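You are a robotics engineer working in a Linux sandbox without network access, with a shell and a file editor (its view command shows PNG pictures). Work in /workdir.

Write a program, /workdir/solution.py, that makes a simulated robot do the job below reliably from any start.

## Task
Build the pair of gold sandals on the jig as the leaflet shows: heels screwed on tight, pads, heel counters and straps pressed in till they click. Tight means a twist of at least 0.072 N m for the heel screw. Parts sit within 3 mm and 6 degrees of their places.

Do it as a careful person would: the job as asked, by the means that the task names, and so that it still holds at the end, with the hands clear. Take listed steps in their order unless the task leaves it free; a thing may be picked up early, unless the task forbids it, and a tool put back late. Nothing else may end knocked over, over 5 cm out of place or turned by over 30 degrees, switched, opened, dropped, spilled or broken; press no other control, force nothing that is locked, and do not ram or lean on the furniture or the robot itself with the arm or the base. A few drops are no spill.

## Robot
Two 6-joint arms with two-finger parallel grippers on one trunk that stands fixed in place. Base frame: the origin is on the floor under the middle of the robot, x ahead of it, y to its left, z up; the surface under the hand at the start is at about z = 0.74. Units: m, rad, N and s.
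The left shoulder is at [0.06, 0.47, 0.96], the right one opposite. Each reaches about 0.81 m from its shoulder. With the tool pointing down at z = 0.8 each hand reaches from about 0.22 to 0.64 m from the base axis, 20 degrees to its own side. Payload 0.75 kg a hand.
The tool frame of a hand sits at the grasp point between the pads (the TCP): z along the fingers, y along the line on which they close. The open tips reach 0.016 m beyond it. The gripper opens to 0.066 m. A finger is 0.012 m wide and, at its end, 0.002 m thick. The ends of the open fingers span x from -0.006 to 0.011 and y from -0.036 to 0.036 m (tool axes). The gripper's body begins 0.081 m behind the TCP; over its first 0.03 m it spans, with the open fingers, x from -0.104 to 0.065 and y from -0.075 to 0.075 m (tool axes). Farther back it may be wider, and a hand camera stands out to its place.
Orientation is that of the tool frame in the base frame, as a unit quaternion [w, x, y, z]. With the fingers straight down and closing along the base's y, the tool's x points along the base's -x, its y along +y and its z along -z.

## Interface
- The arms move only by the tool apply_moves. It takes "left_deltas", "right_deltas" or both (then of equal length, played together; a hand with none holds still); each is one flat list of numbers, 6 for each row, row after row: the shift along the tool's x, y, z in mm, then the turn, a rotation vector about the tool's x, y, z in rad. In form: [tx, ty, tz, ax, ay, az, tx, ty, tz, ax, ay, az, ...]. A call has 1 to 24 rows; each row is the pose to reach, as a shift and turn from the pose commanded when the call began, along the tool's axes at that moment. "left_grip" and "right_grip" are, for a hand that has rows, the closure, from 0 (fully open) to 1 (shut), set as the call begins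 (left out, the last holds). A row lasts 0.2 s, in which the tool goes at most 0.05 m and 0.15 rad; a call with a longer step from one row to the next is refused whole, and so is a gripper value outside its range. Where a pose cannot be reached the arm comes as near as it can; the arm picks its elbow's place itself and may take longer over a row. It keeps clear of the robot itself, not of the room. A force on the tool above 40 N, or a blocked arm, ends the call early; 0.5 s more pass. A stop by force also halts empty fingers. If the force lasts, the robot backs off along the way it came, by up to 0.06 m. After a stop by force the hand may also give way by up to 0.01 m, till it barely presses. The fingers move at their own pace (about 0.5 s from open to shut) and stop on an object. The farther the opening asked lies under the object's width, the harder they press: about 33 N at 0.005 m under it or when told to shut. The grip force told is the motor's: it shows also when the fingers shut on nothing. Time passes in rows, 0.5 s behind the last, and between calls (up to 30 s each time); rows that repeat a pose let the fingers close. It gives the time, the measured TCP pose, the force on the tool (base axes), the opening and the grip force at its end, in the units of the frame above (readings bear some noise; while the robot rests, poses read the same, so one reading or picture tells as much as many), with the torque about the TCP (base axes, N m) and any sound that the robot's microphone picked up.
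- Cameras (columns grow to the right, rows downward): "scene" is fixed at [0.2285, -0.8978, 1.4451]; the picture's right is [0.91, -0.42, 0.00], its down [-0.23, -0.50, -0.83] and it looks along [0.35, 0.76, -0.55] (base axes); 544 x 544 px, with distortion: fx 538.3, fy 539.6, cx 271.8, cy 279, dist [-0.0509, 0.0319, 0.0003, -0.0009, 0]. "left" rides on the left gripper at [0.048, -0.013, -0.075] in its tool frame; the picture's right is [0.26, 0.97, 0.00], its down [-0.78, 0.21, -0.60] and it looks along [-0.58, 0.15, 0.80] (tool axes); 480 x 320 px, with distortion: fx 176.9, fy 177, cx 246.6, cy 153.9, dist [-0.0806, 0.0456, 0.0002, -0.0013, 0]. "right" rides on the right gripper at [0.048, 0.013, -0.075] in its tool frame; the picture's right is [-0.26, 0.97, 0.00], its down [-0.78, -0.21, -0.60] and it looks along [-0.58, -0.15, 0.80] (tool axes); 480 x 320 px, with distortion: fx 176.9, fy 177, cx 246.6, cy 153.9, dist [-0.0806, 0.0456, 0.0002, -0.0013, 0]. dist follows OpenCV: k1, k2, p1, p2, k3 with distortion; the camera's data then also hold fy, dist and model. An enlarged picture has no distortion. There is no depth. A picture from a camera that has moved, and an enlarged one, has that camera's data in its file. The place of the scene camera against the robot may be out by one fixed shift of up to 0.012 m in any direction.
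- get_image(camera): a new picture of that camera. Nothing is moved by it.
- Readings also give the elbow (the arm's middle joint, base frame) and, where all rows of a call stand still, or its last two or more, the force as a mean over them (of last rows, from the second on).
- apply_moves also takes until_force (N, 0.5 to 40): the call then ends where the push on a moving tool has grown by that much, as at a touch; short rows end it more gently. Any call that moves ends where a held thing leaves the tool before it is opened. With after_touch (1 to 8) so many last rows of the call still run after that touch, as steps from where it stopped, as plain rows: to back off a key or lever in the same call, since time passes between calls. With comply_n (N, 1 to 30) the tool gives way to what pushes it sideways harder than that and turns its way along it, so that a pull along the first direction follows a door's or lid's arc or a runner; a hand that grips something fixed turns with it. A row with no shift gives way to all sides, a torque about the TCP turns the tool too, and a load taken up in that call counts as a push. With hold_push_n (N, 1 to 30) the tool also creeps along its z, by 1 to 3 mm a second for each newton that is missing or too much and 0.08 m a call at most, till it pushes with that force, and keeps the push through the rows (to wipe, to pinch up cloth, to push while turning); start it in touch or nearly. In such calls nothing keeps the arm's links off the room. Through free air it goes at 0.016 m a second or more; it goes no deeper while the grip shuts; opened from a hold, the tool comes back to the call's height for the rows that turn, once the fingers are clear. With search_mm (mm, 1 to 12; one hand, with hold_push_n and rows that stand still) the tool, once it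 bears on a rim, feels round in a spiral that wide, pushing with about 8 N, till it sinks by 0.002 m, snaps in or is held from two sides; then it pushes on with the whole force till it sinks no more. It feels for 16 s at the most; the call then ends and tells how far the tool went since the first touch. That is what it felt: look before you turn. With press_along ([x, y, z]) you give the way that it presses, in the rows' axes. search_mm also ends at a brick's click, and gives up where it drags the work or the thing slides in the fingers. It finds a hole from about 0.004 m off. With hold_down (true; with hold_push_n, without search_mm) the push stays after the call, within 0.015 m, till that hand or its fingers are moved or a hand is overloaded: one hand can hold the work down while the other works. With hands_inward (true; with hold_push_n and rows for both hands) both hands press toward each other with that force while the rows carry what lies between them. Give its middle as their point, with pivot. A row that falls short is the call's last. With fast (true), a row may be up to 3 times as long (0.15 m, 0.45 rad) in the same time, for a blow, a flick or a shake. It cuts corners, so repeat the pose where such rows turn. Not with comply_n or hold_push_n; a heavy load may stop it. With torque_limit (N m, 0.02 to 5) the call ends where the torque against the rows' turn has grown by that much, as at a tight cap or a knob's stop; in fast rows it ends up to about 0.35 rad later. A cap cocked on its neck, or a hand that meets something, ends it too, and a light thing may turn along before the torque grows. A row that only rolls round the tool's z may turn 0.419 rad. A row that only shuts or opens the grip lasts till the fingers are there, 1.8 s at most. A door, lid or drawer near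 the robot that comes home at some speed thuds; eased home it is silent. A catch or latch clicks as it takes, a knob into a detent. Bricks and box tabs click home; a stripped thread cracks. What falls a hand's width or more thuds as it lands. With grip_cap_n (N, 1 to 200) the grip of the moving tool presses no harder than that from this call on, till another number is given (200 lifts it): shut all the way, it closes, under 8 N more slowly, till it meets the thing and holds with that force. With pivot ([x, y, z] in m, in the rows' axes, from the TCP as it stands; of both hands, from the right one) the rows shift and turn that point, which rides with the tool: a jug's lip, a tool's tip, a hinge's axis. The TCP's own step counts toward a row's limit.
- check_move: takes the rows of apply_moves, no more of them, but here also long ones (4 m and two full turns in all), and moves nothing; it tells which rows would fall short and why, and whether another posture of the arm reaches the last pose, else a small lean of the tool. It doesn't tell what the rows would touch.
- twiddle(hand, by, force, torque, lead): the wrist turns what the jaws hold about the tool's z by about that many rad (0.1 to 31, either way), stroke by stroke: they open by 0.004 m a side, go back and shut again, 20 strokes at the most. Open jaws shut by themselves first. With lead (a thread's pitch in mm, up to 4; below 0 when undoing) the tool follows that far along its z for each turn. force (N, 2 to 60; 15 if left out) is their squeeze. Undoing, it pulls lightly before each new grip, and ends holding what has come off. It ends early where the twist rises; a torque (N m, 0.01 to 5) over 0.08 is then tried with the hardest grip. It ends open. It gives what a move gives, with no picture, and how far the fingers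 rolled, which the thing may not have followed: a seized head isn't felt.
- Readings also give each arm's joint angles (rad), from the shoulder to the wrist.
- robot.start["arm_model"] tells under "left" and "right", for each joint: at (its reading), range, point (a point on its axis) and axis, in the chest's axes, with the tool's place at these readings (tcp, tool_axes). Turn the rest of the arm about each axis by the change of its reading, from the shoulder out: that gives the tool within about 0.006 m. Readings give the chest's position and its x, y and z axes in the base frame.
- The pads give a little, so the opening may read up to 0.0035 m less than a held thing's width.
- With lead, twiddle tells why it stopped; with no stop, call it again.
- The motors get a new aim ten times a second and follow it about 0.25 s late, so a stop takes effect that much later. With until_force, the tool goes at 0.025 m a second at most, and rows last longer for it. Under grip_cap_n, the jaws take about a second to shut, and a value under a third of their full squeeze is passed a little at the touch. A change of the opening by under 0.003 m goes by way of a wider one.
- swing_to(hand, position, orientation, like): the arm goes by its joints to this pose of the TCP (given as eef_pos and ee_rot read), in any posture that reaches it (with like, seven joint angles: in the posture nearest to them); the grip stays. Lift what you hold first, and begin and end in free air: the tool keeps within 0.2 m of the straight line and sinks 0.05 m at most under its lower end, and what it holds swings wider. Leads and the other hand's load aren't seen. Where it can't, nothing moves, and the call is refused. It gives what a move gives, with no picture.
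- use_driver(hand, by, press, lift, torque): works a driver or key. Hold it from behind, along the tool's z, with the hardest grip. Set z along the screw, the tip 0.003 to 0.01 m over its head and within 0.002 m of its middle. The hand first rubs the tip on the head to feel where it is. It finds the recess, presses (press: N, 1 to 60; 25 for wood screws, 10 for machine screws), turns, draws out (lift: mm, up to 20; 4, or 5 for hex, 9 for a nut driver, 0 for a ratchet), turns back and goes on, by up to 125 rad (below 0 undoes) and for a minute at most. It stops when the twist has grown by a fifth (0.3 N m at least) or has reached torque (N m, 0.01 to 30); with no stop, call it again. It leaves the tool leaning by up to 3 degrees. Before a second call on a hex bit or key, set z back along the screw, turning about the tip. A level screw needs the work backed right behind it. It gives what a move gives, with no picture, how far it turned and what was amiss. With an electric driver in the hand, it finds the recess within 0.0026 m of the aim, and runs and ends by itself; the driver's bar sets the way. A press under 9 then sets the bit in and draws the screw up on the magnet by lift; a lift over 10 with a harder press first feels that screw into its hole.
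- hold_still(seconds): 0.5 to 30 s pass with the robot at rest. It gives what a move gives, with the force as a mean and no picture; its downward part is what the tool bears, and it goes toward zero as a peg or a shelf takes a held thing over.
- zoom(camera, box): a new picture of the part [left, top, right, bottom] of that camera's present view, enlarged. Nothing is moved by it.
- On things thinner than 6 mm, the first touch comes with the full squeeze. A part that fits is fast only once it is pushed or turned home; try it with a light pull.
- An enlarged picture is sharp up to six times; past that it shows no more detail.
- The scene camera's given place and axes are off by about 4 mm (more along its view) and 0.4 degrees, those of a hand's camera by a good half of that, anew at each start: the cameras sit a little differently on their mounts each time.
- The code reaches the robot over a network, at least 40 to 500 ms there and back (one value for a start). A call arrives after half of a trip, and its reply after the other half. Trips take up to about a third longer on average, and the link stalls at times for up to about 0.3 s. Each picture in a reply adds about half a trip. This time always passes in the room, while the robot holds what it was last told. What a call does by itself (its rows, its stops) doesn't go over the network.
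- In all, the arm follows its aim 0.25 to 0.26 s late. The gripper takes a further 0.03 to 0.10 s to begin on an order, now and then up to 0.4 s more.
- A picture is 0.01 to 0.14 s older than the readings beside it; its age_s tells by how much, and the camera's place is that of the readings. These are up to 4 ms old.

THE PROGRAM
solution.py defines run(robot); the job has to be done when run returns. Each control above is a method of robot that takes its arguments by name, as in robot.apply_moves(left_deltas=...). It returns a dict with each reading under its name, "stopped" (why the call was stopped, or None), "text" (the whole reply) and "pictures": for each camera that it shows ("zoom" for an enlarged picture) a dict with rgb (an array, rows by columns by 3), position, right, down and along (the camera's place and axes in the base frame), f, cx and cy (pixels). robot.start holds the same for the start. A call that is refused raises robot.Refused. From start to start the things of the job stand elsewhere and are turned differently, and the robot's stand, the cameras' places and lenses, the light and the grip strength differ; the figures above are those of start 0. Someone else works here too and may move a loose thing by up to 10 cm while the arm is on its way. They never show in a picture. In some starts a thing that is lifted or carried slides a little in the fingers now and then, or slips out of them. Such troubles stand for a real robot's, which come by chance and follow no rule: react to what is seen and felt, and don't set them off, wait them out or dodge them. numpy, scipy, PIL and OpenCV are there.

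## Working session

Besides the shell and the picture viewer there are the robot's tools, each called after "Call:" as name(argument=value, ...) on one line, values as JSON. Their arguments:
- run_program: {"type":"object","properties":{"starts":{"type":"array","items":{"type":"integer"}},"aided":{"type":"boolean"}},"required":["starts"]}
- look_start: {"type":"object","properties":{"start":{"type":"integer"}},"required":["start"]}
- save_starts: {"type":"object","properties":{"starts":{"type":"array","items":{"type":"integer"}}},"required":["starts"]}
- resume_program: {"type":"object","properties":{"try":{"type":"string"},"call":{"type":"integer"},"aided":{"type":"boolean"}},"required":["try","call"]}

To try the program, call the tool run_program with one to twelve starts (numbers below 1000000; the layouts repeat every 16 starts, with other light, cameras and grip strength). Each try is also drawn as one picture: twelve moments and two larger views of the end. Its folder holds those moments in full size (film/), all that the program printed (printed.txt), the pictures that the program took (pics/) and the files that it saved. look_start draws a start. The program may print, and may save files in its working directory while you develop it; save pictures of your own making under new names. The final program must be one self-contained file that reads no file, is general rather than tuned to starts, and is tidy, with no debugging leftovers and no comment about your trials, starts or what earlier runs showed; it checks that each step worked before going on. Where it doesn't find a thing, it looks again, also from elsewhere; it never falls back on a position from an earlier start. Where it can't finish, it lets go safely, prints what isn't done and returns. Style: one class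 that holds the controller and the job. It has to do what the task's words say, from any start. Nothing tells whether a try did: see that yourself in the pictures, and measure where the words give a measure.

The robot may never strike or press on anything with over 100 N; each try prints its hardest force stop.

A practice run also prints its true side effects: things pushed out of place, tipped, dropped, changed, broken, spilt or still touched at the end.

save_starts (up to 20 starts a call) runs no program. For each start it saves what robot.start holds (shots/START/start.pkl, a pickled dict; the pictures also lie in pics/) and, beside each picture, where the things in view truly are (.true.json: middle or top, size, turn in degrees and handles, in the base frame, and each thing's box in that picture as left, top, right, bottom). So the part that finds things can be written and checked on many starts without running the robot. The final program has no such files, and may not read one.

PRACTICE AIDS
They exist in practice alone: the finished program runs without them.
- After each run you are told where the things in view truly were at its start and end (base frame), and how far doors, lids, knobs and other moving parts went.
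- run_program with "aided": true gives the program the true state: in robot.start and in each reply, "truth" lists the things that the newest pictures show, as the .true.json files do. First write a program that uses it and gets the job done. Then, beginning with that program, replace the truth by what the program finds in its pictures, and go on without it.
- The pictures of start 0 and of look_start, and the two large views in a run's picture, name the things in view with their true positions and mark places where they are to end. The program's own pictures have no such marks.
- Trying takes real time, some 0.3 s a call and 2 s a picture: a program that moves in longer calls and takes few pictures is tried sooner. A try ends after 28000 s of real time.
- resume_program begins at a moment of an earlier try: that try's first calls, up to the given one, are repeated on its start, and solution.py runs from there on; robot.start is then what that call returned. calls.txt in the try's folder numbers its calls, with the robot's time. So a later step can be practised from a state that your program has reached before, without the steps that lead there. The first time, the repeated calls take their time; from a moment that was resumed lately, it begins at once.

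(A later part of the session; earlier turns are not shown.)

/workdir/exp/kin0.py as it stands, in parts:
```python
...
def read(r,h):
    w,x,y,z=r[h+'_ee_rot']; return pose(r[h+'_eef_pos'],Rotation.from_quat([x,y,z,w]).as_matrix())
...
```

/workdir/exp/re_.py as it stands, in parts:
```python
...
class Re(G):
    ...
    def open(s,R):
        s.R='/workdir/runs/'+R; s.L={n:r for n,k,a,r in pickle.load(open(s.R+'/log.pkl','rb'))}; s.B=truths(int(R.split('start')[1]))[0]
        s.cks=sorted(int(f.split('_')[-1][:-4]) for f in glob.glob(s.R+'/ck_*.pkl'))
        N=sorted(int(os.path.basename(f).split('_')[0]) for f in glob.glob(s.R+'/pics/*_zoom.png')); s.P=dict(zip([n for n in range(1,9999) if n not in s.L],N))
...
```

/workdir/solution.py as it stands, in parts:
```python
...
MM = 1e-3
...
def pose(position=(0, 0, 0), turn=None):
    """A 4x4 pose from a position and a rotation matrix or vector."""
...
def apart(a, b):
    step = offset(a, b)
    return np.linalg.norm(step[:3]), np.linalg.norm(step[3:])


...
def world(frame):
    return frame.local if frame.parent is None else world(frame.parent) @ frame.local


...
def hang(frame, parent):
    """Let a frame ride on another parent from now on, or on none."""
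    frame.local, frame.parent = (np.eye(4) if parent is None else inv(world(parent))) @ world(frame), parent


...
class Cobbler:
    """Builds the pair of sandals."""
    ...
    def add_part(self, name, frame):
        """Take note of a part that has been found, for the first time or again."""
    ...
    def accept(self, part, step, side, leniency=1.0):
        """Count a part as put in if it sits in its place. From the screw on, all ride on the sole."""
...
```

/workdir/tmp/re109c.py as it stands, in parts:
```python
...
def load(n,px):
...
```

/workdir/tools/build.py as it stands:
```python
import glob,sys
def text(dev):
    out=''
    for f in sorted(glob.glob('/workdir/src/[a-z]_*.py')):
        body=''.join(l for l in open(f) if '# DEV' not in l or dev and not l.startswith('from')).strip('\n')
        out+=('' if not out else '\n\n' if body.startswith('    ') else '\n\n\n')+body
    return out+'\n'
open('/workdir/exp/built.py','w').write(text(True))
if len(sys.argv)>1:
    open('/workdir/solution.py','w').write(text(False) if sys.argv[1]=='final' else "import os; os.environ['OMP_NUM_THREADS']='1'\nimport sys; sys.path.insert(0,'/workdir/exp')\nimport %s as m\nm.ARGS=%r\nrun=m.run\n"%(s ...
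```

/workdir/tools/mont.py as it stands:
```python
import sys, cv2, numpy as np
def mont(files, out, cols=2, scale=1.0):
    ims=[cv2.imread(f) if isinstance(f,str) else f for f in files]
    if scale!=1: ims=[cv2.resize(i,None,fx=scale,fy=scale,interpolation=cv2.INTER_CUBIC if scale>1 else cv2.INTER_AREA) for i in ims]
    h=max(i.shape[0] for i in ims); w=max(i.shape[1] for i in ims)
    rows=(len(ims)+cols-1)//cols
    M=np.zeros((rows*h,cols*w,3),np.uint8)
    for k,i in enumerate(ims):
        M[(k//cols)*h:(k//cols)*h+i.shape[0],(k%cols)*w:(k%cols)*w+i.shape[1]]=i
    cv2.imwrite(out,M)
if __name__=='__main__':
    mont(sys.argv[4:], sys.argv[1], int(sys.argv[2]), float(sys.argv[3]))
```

View /workdir/tmp/a.png

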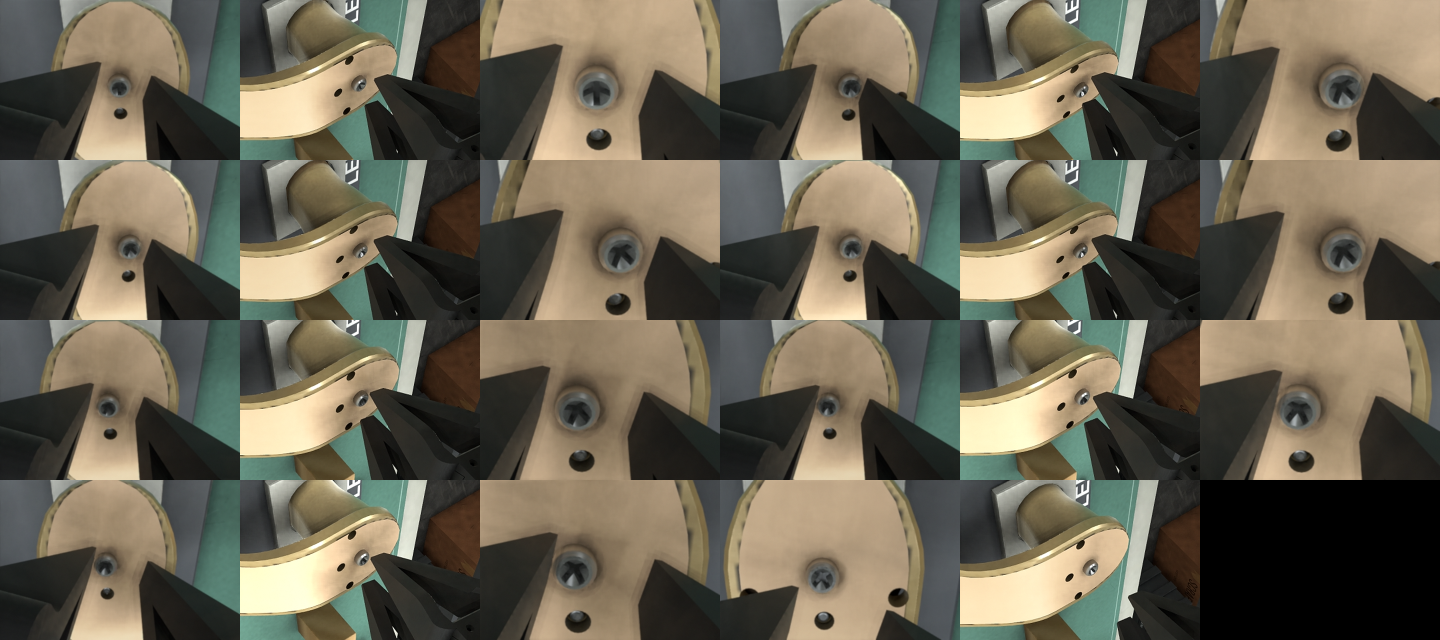

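```bash
cd /workdir; p=runs/065_start109/pics; python tools/mont.py tmp/a.png 3 1 $(for n in 1006 1025 1165; do echo $p/${n}_zoom.png; done); python tools/mont.py tmp/b.png 6 0.55 $(for n in 1085 1088 1090 1093 1096 1099 1101 1104 1106 1109 1111 1121 1123 1126 1127 1128 1129 1155 1156 1157 1158 1222 1225 1228 1230 1233 1235 1238; do echo $p/${n}_zoom.png; done); sed -n 2179,2208p solution.py; sed -n 1405,1478p solution.py
```

```text
    def seat(self, step, side):
        """Where the part of a step belongs, going by the parts under it as they were measured."""
        shoe, frame = self.shoes[side], pose(np.array([SOCKET_X, SIDE[side] * SOCKET_Y, JIG_TOP]) * MM)
        if step == "sole" and "screw" not in shoe:
            dowel = self.kinds[side + " sole"].lead
            return shifted(frame, (apply(world(shoe["heel"]), dowel) - apply(frame, dowel)) * (1, 1, 0))
        return frame if step in ("heel", "sole") else world(shoe["sole"]) @ self.kinds[step].seat

    def spare(self, step):
        """The parts for a step that are not in a shoe, the left before the right."""
        used = [part for shoe in self.shoes.values() for part in shoe.values()]
        return sorted((part for part in self.known() if part.kind.name.endswith(step) and not among(part, used)),
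                      key=lambda part: (part.kind.name, -middle_of(part)[1]))

    def choose(self, step, sides):
        """Of the shoes that still need this step, the one to do first and the loose part for it."""
        parts = self.spare(step)
        if len(parts) < len(sides):
            raise RuntimeError("a part is missing: " + step)
        best = (np.inf, [(sides[0], parts[0], 0.0, [])])
        for order in (parts, parts[::-1])[:len(sides) // 2 * (1 if step == "sole" else 2)]:
            if best[0] > 2 * PASS_COST:
                jobs = [(side, part, *self.plan(part, self.seat(step, side))) for side, part in zip(sides, order)]
                best = min(best, (sum(min(job[2], 99) for job in jobs), jobs), key=lambda pair: pair[0])
        # A part in the hand goes first, then one that an arm has to carry across the other shoe.
        return max(best[1], key=lambda job: (self.holder(job[1]) is not None, bool(job[3]),
                                             bool(job[3]) and job[3][-1][0].hand != job[0]))[:2]

    # ------------------------------------------------------------ handling

def trial(views, maps, bodies, kind, frame, reaches=(14, 7, 4), turn=20):
    """A part of this kind fitted to the pictures from a first guess; its share tells how well.

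    A fit counts for less where it is hidden, lies inside other things or explains nothing new.
    """
    part = node(frame, shape=kind.shape, kind=kind)
    cameras = [loose(view.camera, spread(0.3, 0.06)) for view in views]
    result = fit(views, [part], bodies + [part], [loose(part, spread(5, turn))] + cameras, reaches)
    for camera in cameras:
        camera.frame.local = camera.about
    whole = sum(len(outline(view, part, [part], 4).points) for view in views)
    visible = sum(len(trace.points) for trace in result.traces) / max(whole, 1)
    points = apply(part.local, scatter(kind.shape, 100)[0])
    inside = np.mean(room(level(points, 0)[:, None], bodies, 0.0) < -MM)
    new = np.mean([ramp(lookup(seen.odd, project(view, points)[0]), 1.5, 3) for view, seen in zip(views, maps)])
    part.share = (result.found[0] / (result.shown[0] + 8) * (0.78 + 0.42 * new)
                  * ramp(visible, 0, 0.4) * ramp(inside, 0.7, 0.15))
    return part


def upside_down(views, pad):
    """Whether the pictures show a pad's dark recess on the face that was taken for its top, or the other way round."""
    votes = 0
    for view in views:
        towards = unit(apply(inv(pad.local), world(view.camera)[:3, 3]) - pad.shape.middle)[2]
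        face = pad.local @ pose(2 * pad.shape.middle * (towards > 0))
        inner, outer = (lookup(view.smooth, project(view, apply(face, level(circle(0, 0, radius, 24), 0)))[0]).mean(-1)
                        for radius in (3.5 * MM, 10 * MM))
        votes += towards * (1 if np.percentile(inner, 10) < 0.7 * np.median(outer) else -1)
    return votes > 0


def recognise(views, bodies, kinds, point, guesses=()):
    """The part, of one of these kinds, that fits best what the pictures show at a point.

    Guesses are pairs of a kind and a pose that are worth a try.
    """
    def best(parts):
        return max(parts, key=lambda part: part.share)

    maps = [surprise(view, bodies) for view in views]
    fitted = functools.partial(trial, views, maps, bodies)
    part = best([fitted(kind, frame) for kind in kinds for frame in likely_poses(views, maps, kind, point, 6)]
                + [fitted(*guess, turn=5) for guess in guesses])
    if part.share < RECOGNISED:
        part = best([part] + [fitted(kind, frame) for kind in kinds
                              for frame in edge_poses(views, bodies, kind, point, 5)])
    kind, frame = part.kind, part.local
    if kind.name == "heel":
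        part = best(fitted(kind, frame @ pose(turn=EZ * angle), (6,)) for angle in around(30))
    if kind.name == "screw" and frame[2, 2] > 0.9:
        return fitted(kind, pose(frame[:3, 3]), turn=0.3)
    if kind.name == "pad" and upside_down(views, part):
        part.local = frame @ pose(2 * kind.shape.middle, EX * math.pi)
    return best([part, fitted(kind, part.local, (10, 7, 7, 4))])


def head_patch(view, screw):
    """The top of a screw's head in a picture, as if seen from above, with ten pixels to a mm."""
    points = np.insert(np.mgrid[-45:46, -45:46].T * 0.1, 2, 4, -1) * MM + world(screw)[:3, 3]
    return np.log(lookup(view.smooth, project(view, points)[0]).mean(-1) + 5)


def unturned(before, after):
    """Whether the cross stands alike in two patches of a screw's head."""
    radius, after = np.hypot(*np.mgrid[-37:38, -37:38]), after[8:-8, 8:-8]
    match = cv2.matchTemplate(before, after, cv2.TM_CCOEFF_NORMED, mask=(radius < 37).astype(np.uint8))
    row, column = np.unravel_index(match.argmax(), match.shape)
    recess = (radius < 26).astype(np.float32)
    crosses = [cv2.GaussianBlur(patch, (0, 0), 1.5)
               - cv2.GaussianBlur(patch * recess, (0, 0), 6) / (cv2.GaussianBlur(recess, (0, 0), 6) + 1e-6)
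               for patch in (before[row:row + 75, column:column + 75], after)]
    return bool(np.corrcoef([cross[radius < 24] for cross in crosses])[0, 1] > 0.7)
```

View /workdir/tmp/a.png

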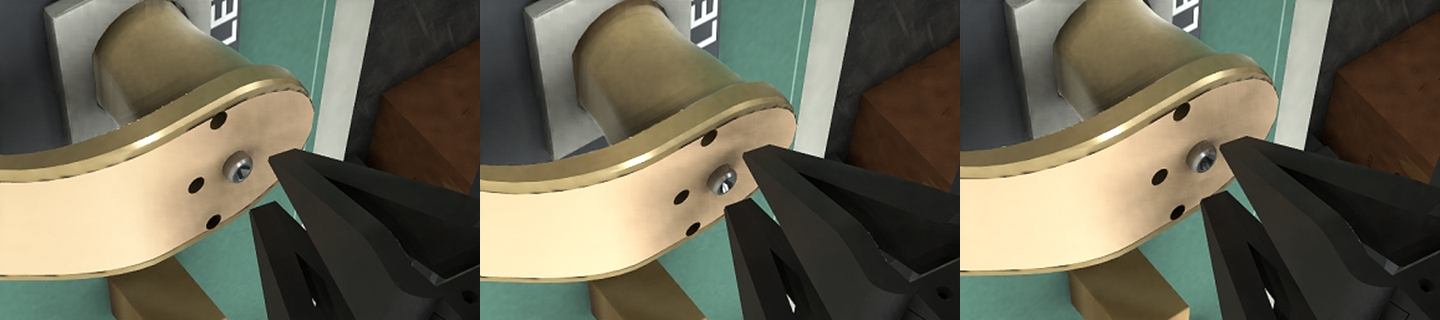

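View /workdir/tmp/b.png

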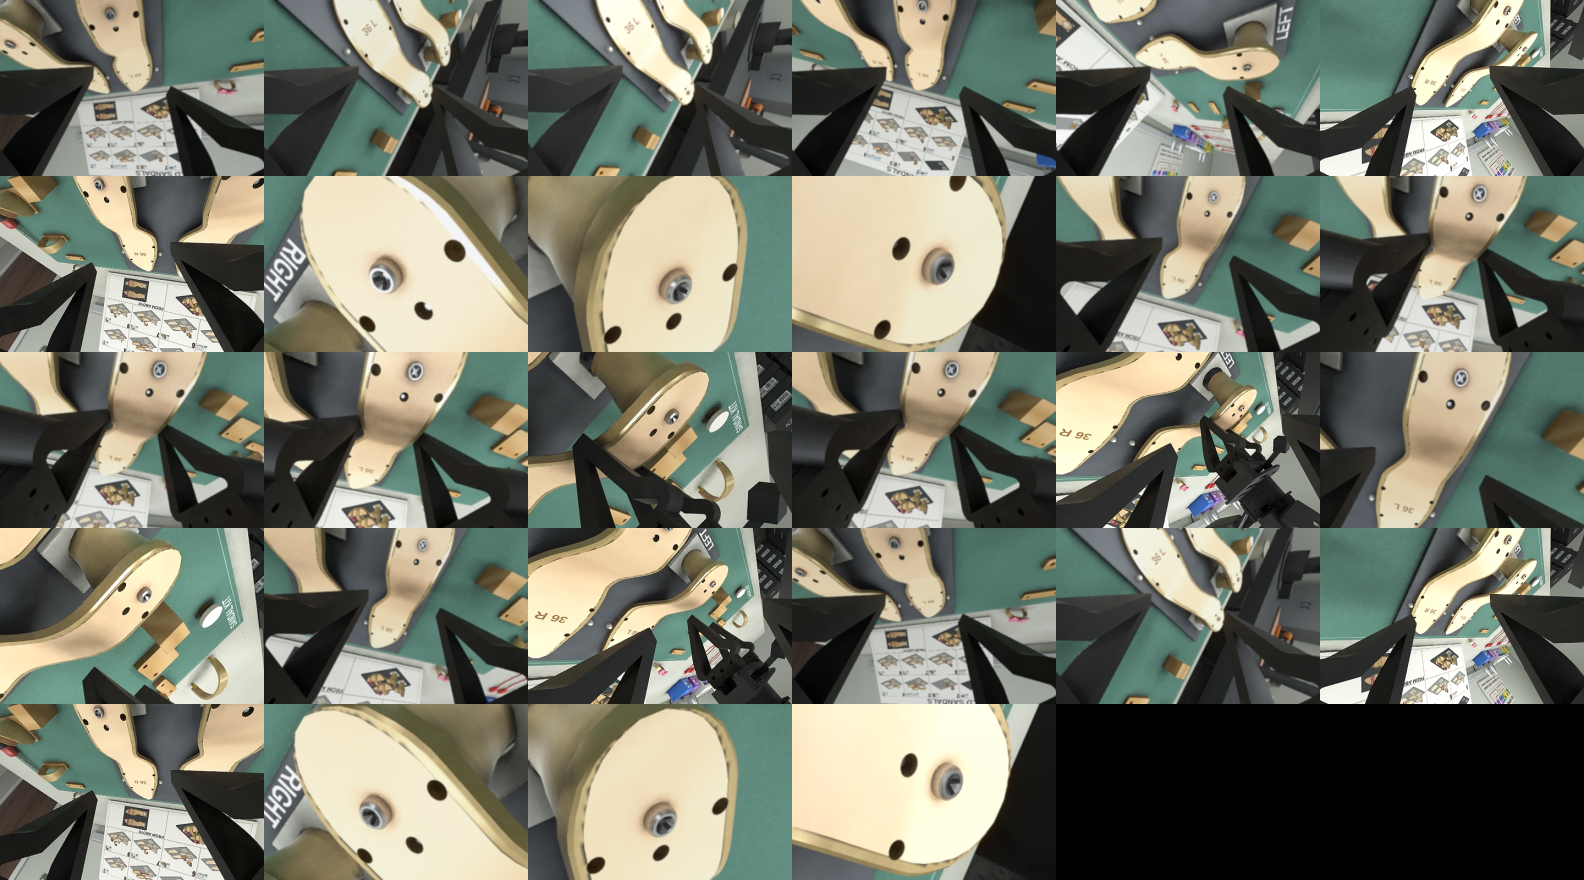

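```bash
cd /workdir; sed -n 2209,2216p solution.py; f=$(grep -l "def add_part" src/*); python - "$f" <<'E'
import sys
p=sys.argv[1]; s=open(p).read()
a='''        """Take note of a part that has been found, for the first time or again."""
'''
b='''        """Take note of a part that has been found. Found again in its place on a sole, it still rides on that."""
'''
c='''        part.local, part.parent, part.lost, part.in_doubt = frame, None, False, False
'''
d='''        parent = part.parent if apart(frame, world(part))[0] < 8 * MM else None
'''+c+'''        hang(part, parent)
'''
assert s.count(a)==1 and s.count(c)==1
open(p,'w').write(s.replace(a,b).replace(c,d))
E
python tools/build.py final; diff tmp/final_065.py solution.py; cp solution.py tmp/final_066.py
cat > tmp/unit66.py <<'E'
import importlib.util, pickle, glob, numpy as np, types
start=pickle.load(open(sorted(glob.glob('/workdir/shots/*/start.pkl'))[0],'rb'))
for name in ('final_065','final_066'):
    spec=importlib.util.spec_from_file_location('S','/workdir/tmp/%s.py'%name); S=importlib.util.module_from_spec(spec); spec.loader.exec_module(S)
    c=S.Cobbler(types.SimpleNamespace(start=start,Refused=KeyError))
    print(name,'initial',[(p.kind.name,p.parent) for p in c.parts], sum(p.local.sum() for p in c.parts))
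    seat=c.seat('heel','left'); sole=c.parts[0]; sole.local=seat.copy()
    assert c.accept(c.add_part('heel',seat.copy()),'heel','left') and c.accept(sole,'sole','left')
    screw=c.add_part('screw',seat@S.pose(53e-3*S.EZ)); assert c.accept(screw,'screw','left')
    sole.local=seat@S.pose(turn=S.EX*4.8*S.DEG)
    screw.lost=True; assert c.add_part('screw',S.pose(S.world(screw)[:3,3])) is screw
    sole.local=seat.copy(); c.accept(sole,'sole','left')
    print('  screw on the re-seated sole, mm:',(screw.local[:3,3]/S.MM).round(1))
    screw.lost=True; c.add_part('screw',S.pose((0,0.2,0.012))); print('  found elsewhere -> parent',screw.parent)
E
python tmp/unit66.py
```

```text
    def attach(self, arm, part):
        hang(part, node(tool_at(arm, arm.joints)))
        arm.held = part

    def detach(self, arm):
        hang(arm.held, None)
        arm.held = None

1614c1614
<         """Take note of a part that has been found, for the first time or again."""
---
>         """Take note of a part that has been found. Found again in its place on a sole, it still rides on that."""
1619a1620
>         parent = part.parent if apart(frame, world(part))[0] < 8 * MM else None
1620a1622
>         hang(part, parent)
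final_065 initial [('left sole', None), ('pad', None), ('right sole', None), ('pad', None)] 15.651399999999999
  screw on the re-seated sole, mm: [ 0.  -4.4 52.8]
  found elsewhere -> parent None
final_066 initial [('left sole', None), ('pad', None), ('right sole', None), ('pad', None)] 15.651399999999999
  screw on the re-seated sole, mm: [ 0.  0. 53.]
  found elsewhere -> parent None
grep: src/__pycache__: Is a directory
```

```bash
cd /workdir; cp tmp/final_066.py tmp/test_066.py; cat >> tmp/test_066.py <<'E'


import time


class TestOver(Exception):
    pass


class Faulty(Cobbler):
    began, faked, reseated = time.monotonic(), None, False

    def note(self, reply):
        result = super().note(reply)
        if self.clock > 1800 or time.monotonic() - self.began > 48 * 60:
            raise TestOver("test cut off by its time cap at %.0f s" % self.clock)
        return result

    def gauge(self, arms, part, step, side, doubt=(3, 6)):
        if self.faked is None and doubt == ((1.5, 1.5, 3), 1):
            self.faked, part.in_doubt = side, True
            raise RuntimeError("FAKED rejection of the %s screw" % side)
        seat = super().gauge(arms, part, step, side, doubt)
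        if self.faked and step == "screw":
            print("%.0f s: screw measured on its sole at" % self.clock, (part.local[:3, 3] / MM).round(1))
        return seat

    def look_over(self, side):
        super().look_over(side)
        if side == self.faked and not self.reseated and "sole" in self.shoes[side]:
            self.reseated = True
            self.shoes[side].pop("sole").fast = False

    def find_again(self, part):
        super().find_again(part)
        print("%.0f s: looked again for" % self.clock, part.kind.name, "lost", part.lost, "rides", part.parent is not None,
              (part.local[:3, 3] / MM).round(1))

    def insert(self, arm, part, step, side):
        super().insert(arm, part, step, side)
        print("%.0f s: put in" % self.clock, step, side)

    def tighten(self, side):
        super().tighten(side)
        print("%.0f s: screw accepted as tight; real minutes %.0f" % (self.clock, (time.monotonic() - self.began) / 60))
        raise TestOver("recovery test ended on purpose")


def run(robot):
    Faulty(robot).run()
E
cp tmp/test_066.py solution.py; python - <<'E'
import sys,pickle,glob,types
sys.path.insert(0,'/workdir')
import solution as S
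start=pickle.load(open(sorted(glob.glob('/workdir/shots/*/start.pkl'))[0],'rb'))
c=S.Faulty(types.SimpleNamespace(start=start,Refused=KeyError)); print('ok',c.clock)
E
sed -n 1638,1649p solution.py
```

```text
ok 0.0
    def note(self, reply):
        """Take in the readings of a reply."""
        for arm in self.arms.values():
            arm.joints, arm.gap = read_joints(arm.hand, reply), reply[arm.hand + "_finger_gap"]
            if arm.held is not None:
                arm.held.parent.local = tool_at(arm, arm.joints)
        self.clock = reply["clock"]
        heard = " ".join(line for line in reply["text"].splitlines() if line.startswith("heard"))
        for sound in re.findall("snap|pop", heard):
            self.hear(sound == "snap")
        return reply
```

Call:
run_program(starts=[109,100,110], aided=true)

```text
start 109: the program crashed; ended at 1142 s after 757 calls; force stops 0; side effects: none; picture: runs/066_start109/film.png
truly, at the start (base frame, m): block heel middle [0.677, 0.341, 0.765], turned 48.0 degrees; left sandal sole middle [0.455, 0.17, 0.775], turned -90.0 degrees; block heel middle [0.641, 0.478, 0.765], turned -146.0 degrees; right sandal sole middle [0.455, -0.19, 0.775], turned -90.0 degrees; heel screw middle [0.384, 0.227, 0.758], turned 52.0 degrees; heel pad middle [0.315, 0.275, 0.761], turned -90.0 degrees; heel counter middle [0.449, 0.361, 0.77], turned 114.0 degrees; wide strap middle [0.359, 0.467, 0.764], turned -139.0 degrees; bow strap middle [0.635, 0.261, 0.76], turned -111.0 degrees; heel screw middle [0.29, 0.325, 0.758], turned -150.0 degrees; heel pad middle [0.315, -0.295, 0.761], turned -90.0 degrees; heel counter middle [0.39, -0.295, 0.775], turned -90.0 degrees; wide strap middle [0.48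, -0.295, 0.775], turned -90.0 degrees; bow strap middle [0.632, -0.328, 0.76], turned -110.0 degrees; sandal jig middle [0.455, -0.01, 0.756], turned -90.0 degrees; sandal kit board middle [0.44, -0.01, 0.767], turned -90.0 degrees
truly, at the end (base frame, m): block heel middle [0.363, -0.066, 0.782], turned -89.0 degrees; left sandal sole middle [0.455, 0.044, 0.783], turned -90.0 degrees; block heel middle [0.363, 0.044, 0.782], turned -91.0 degrees; right sandal sole middle [0.455, -0.066, 0.783], turned -90.0 degrees; heel screw middle [0.365, -0.066, 0.804], turned -80.0 degrees; heel pad middle [0.315, 0.275, 0.761], turned -90.0 degrees; heel counter middle [0.449, 0.361, 0.77], turned 114.0 degrees; wide strap middle [0.359, 0.467, 0.764], turned -139.0 degrees; bow strap middle [0.635, 0.261, 0.76], turned -111.0 degrees; heel screw middle [0.29, 0.325, 0.758], turned -150.0 degrees; heel pad middle [0.315, -0.295, 0.761], turned -90.0 degrees; heel counter middle [0.39, -0.295, 0.775], turned -90.0 degrees; wide strap middle [0.48, -0.295, 0.775], turned -90.0 degrees; bow strap middle [0.632, -0.328, 0.76], turned -110.0 degrees; sandal kit board middle [0.44, -0.01, 0.767], turned -90.0 degrees; sandal jig middle [0.455, -0.01, 0.756], turned -90.0 degrees
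413 s: put in heel right
473 s: put in heel left
535 s: put in sole left
605 s: put in sole right
676 s: put in screw right
Mishap at 1006 s: FAKED rejection of the right screw
1053 s: looked again for screw lost False rides True [ 0.6 -0.1 53. ]
1141 s: screw measured on its sole at [ 0.1 -0.2 52.1]
1141 s: screw accepted as tight; real minutes 21
Traceback (most recent call last):
  File "solution.py", line 2740, in run
    Faulty(robot).run()
    ~~~~~~~~~~~~~~~~~^^
  File "solution.py", line 2676, in run
    self.build()
    ~~~~~~~~~~^^
  File "solution.py", line 2665, in build
    self.advance()
    ~~~~~~~~~~~~^^
  File "solution.py", line 2643, in advance
    self.tighten(begun[0])
    ~~~~~~~~~~~~^^^^^^^^^^
  File "solution.py", line 2736, in tighten
    raise TestOver("recovery test ended on purpose")
<run_path>.TestOver: recovery test ended on purpose

start 100: the program crashed; ended at 1043 s after 839 calls; force stops 0; side effects: none; picture: runs/066_start100/film.png
truly, at the start (base frame, m): block heel middle [0.509, 0.355, 0.765], turned -74.0 degrees; left sandal sole middle [0.455, 0.07, 0.775], turned -90.0 degrees; block heel middle [0.523, 0.173, 0.774], turned -39.0 degrees; right sandal sole middle [0.455, -0.29, 0.775], turned -90.0 degrees; heel screw middle [0.296, 0.021, 0.758], turned -4.0 degrees; heel pad middle [0.315, 0.175, 0.761], turned -90.0 degrees; heel counter middle [0.33, 0.336, 0.764], turned 120.0 degrees; wide strap middle [0.661, 0.195, 0.764], turned -150.0 degrees; bow strap middle [0.289, 0.117, 0.769], turned -107.0 degrees; heel pad middle [0.315, -0.395, 0.761], turned -90.0 degrees; heel counter middle [0.385, -0.416, 0.775], turned 123.0 degrees; wide strap middle [0.599, -0.472, 0.773], turned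 -91.0 degrees; bow strap middle [0.521, -0.418, 0.769], turned -96.0 degrees; sandal jig middle [0.455, -0.11, 0.756], turned -90.0 degrees; sandal kit board middle [0.44, -0.11, 0.767], turned -90.0 degrees
truly, at the end (base frame, m): block heel middle [0.363, -0.056, 0.782], turned -90.0 degrees; left sandal sole middle [0.456, -0.056, 0.783], turned -90.0 degrees; block heel middle [0.363, -0.166, 0.782], turned -88.0 degrees; right sandal sole middle [0.456, -0.165, 0.783], turned -90.0 degrees; heel screw middle [0.296, 0.021, 0.758], turned -4.0 degrees; heel pad middle [0.315, 0.175, 0.761], turned -90.0 degrees; heel counter middle [0.33, 0.336, 0.764], turned 120.0 degrees; wide strap middle [0.661, 0.195, 0.764], turned -150.0 degrees; bow strap middle [0.289, 0.117, 0.769], turned -107.0 degrees; heel screw middle [0.365, -0.056, 0.804], turned -35.0 degrees; heel pad middle [0.315, -0.395, 0.761], turned -90.0 degrees; heel counter middle [0.385, -0.416, 0.775], turned 123.0 degrees; wide strap middle [0.599, -0.472, 0.773], turned -91.0 degrees; bow strap middle [0.521, -0.418, 0.769], turned -96.0 degrees; sandal kit board middle [0.44, -0.11, 0.767], turned -90.0 degrees; sandal jig middle [0.456, -0.11, 0.756], turned -90.0 degrees
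328 s: put in heel right
380 s: put in heel left
433 s: put in sole left
494 s: put in sole right
562 s: put in screw left
Mishap at 926 s: FAKED rejection of the left screw
969 s: looked again for screw lost False rides True [-0.2  0.4 52.6]
1043 s: screw measured on its sole at [-0.5  0.1 53. ]
1043 s: screw accepted as tight; real minutes 20
Traceback (most recent call last):
  File "solution.py", line 2740, in run
    Faulty(robot).run()
    ~~~~~~~~~~~~~~~~~^^
  File "solution.py", line 2676, in run
    self.build()
    ~~~~~~~~~~^^
  File "solution.py", line 2665, in build
    self.advance()
    ~~~~~~~~~~~~^^
  File "solution.py", line 2643, in advance
    self.tighten(begun[0])
    ~~~~~~~~~~~~^^^^^^^^^^
  File "solution.py", line 2736, in tighten
    raise TestOver("recovery test ended on purpose")
<run_path>.TestOver: recovery test ended on purpose

start 110: the program crashed; ended at 1110 s after 827 calls; force stops 1, the hardest at 40 N; side effects: none; picture: runs/066_start110/film.png
truly, at the start (base frame, m): block heel middle [0.474, 0.218, 0.774], turned 41.0 degrees; left sandal sole middle [0.405, 0.12, 0.775], turned -90.0 degrees; block heel middle [0.524, 0.403, 0.765], turned -49.0 degrees; right sandal sole middle [0.405, -0.24, 0.775], turned -90.0 degrees; heel pad middle [0.265, 0.225, 0.761], turned -90.0 degrees; heel counter middle [0.412, 0.402, 0.76], turned 93.0 degrees; wide strap middle [0.211, 0.157, 0.754], turned 55.0 degrees; bow strap middle [0.295, 0.305, 0.769], turned -78.0 degrees; heel pad middle [0.265, -0.345, 0.761], turned -90.0 degrees; heel counter middle [0.243, -0.249, 0.77], turned 116.0 degrees; wide strap middle [0.435, -0.357, 0.773], turned -6.0 degrees; bow strap middle [0.589, -0.399, 0.747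], turned 173.0 degrees; sandal jig middle [0.405, -0.06, 0.756], turned -90.0 degrees; sandal kit board middle [0.39, -0.06, 0.767], turned -90.0 degrees; sandal leaflet middle [0.703, -0.076, 0.873], turned -87.0 degrees; cross screwdriver middle [0.39, -0.438, 0.764], turned 0.0 degrees
truly, at the end (base frame, m): block heel middle [0.313, -0.115, 0.782], turned -91.0 degrees; left sandal sole middle [0.406, -0.006, 0.783], turned -90.0 degrees; block heel middle [0.313, -0.006, 0.782], turned -90.0 degrees; right sandal sole middle [0.405, -0.116, 0.783], turned -91.0 degrees; heel screw middle [0.314, -0.115, 0.804], turned -134.0 degrees; heel pad middle [0.265, 0.225, 0.761], turned -90.0 degrees; heel counter middle [0.412, 0.402, 0.76], turned 93.0 degrees; wide strap middle [0.21, 0.157, 0.754], turned 55.0 degrees; bow strap middle [0.295, 0.305, 0.769], turned -78.0 degrees; heel pad middle [0.265, -0.345, 0.761], turned -90.0 degrees; heel counter middle [0.243, -0.249, 0.77], turned 116.0 degrees; wide strap middle [0.435, -0.357, 0.773], turned -6.0 degrees; bow strap middle [0.589, -0.399, 0.747], turned 173.0 degrees; sandal kit board middle [0.39, -0.06, 0.767], turned -90.0 degrees; sandal jig middle [0.405, -0.06, 0.756], turned -90.0 degrees; sandal leaflet middle [0.703, -0.076, 0.873], turned -87.0 degrees
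325 s: put in heel right
383 s: put in heel left
448 s: put in sole left
Mishap at 457 s: the right sole is not where it was
489 s: looked again for right sole lost False rides False [ -26.3 -235.5  -13.7]
542 s: put in sole right
610 s: put in screw right
Mishap at 924 s: FAKED rejection of the right screw
968 s: looked again for screw lost False rides True [ 0.6 -0.7 52.4]
Mishap at 1004 s: stopped in row 1 (right hand): the force on the tool passed its limit at 40 N (the readings are from after the stop); the commanded pose is now the measured one
1109 s: screw measured on its sole at [ 0.7 -0.4 53.4]
1109 s: screw accepted as tight; real minutes 20
Traceback (most recent call last):
  File "solution.py", line 2740, in run
    Faulty(robot).run()
    ~~~~~~~~~~~~~~~~~^^
  File "solution.py", line 2676, in run
    self.build()
    ~~~~~~~~~~^^
  File "solution.py", line 2665, in build
    self.advance()
    ~~~~~~~~~~~~^^
  File "solution.py", line 2643, in advance
    self.tighten(begun[0])
    ~~~~~~~~~~~~^^^^^^^^^^
  File "solution.py", line 2736, in tighten
    raise TestOver("recovery test ended on purpose")
<run_path>.TestOver: recovery test ended on purpose
```

```bash
cd /workdir; cp tmp/final_066.py solution.py; diff tmp/final_065.py solution.py; python -m py_compile solution.py && python tools/unused.py; grep -n -E "Faulty|TestOver|truth|open\(|import time|^class " solution.py; tail -3 solution.py; awk 'length>120' solution.py | wc -l
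python - <<'E'
import glob,cv2,sys
sys.path.insert(0,'tools')
from mont import mont
ims=[]
for s in range(100,112):
    im=cv2.imread(sorted(glob.glob('runs/065_start%d/film/*.png'%s))[-1]); 
    im=cv2.resize(im[90:400,110:480],None,fx=1.25,fy=1.25,interpolation=cv2.INTER_CUBIC)
    cv2.putText(im,str(s),(6,24),0,0.8,(0,0,255),2); ims.append(im)
mont(ims,'tmp/a.png',4)
E
for s in 100 101 102 103 104 105 106 107 108 110 111; do echo "== $s"; cut -c1-170 runs/065_start$s/printed.txt; done
```

```text
1614c1614
<         """Take note of a part that has been found, for the first time or again."""
---
>         """Take note of a part that has been found. Found again in its place on a sole, it still rides on that."""
1619a1620
>         parent = part.parent if apart(frame, world(part))[0] < 8 * MM else None
1620a1622
>         hang(part, parent)
unused ['__init__']
attrs {None}
lines 2690 long []
1587:class Cobbler:

def run(robot):
    Cobbler(robot).run()
0
== 100
Mishap at 1470 s: the pad has not clicked in
Mishap at 1519 s: the pad has not clicked in
Mishap at 1567 s: the pad has not clicked in
Mishap at 1619 s: the pad has not clicked in
Mishap at 1661 s: the pad has not clicked in
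Mishap at 1714 s: the pad has not clicked in
== 101
Mishap at 682 s: no way to bring the screw to its place
== 102
Mishap at 1285 s: stopped in row 2 (left hand): the force on the tool passed its limit at 40 N (the readings are from after the stop); the commanded pose is now the measu
Mishap at 1948 s: the bow is not where it was
== 103
Mishap at 1961 s: the left arm fell short
== 104
Mishap at 1945 s: a part has slipped out of the fingers
Mishap at 1946 s: stopped in row 1 (left hand): the held thing left the tool; the commanded pose is now the measured one
Mishap at 2055 s: the fingers missed the bow
Mishap at 2158 s: the fingers missed the bow
Mishap at 2193 s: the left arm fell short
== 105
== 106
== 107
Mishap at 1673 s: the pad is not seen where it should be
== 108
Mishap at 374 s: the heel is not where it was
Mishap at 1300 s: the screw does not go in
== 110
== 111
Mishap at 569 s: stopped in row 8 (left hand): the held thing left the tool; the commanded pose is now the measured one
Mishap at 2165 s: the right arm fell short
Mishap at 2254 s: the counter is not where it was
Mishap at 2290 s: the counter is not where it was
Mishap at 2453 s: the fingers missed the wide
```

View /workdir/tmp/a.png

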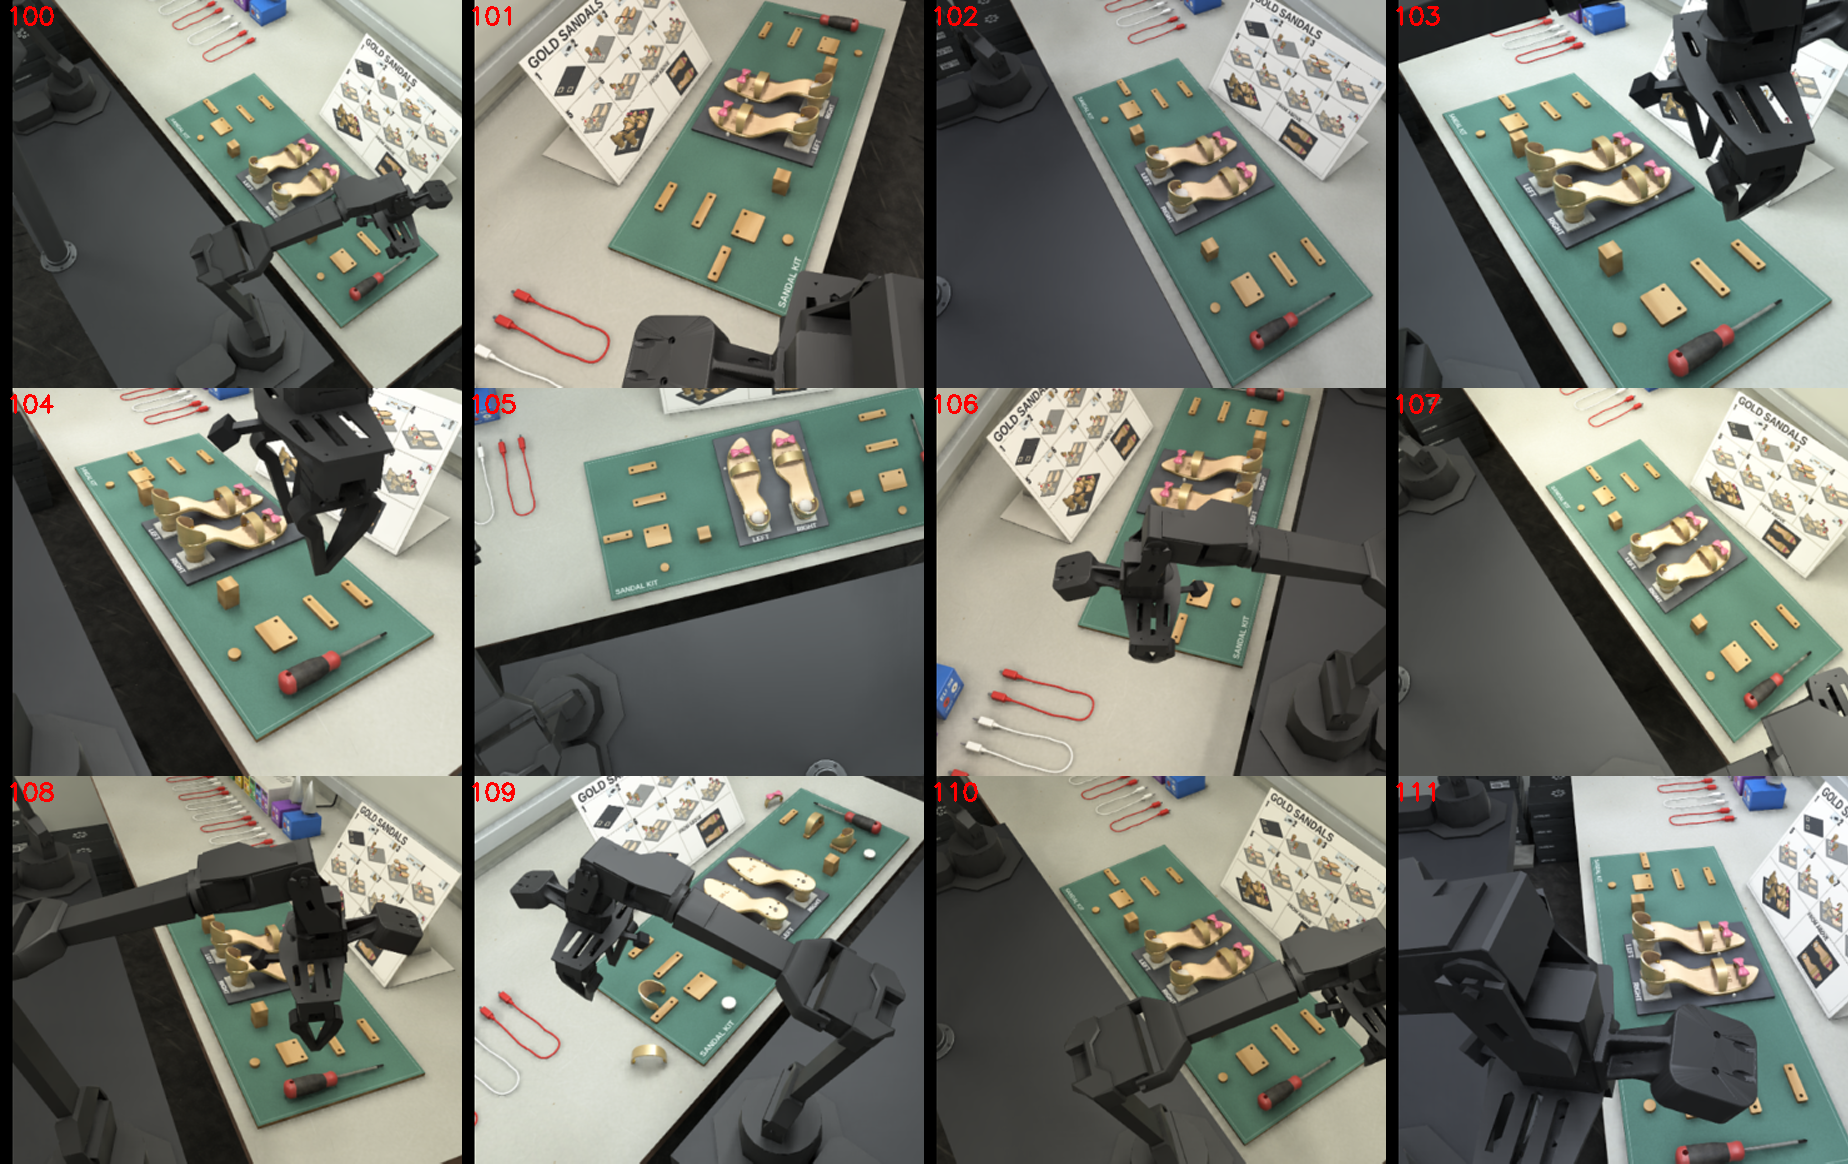

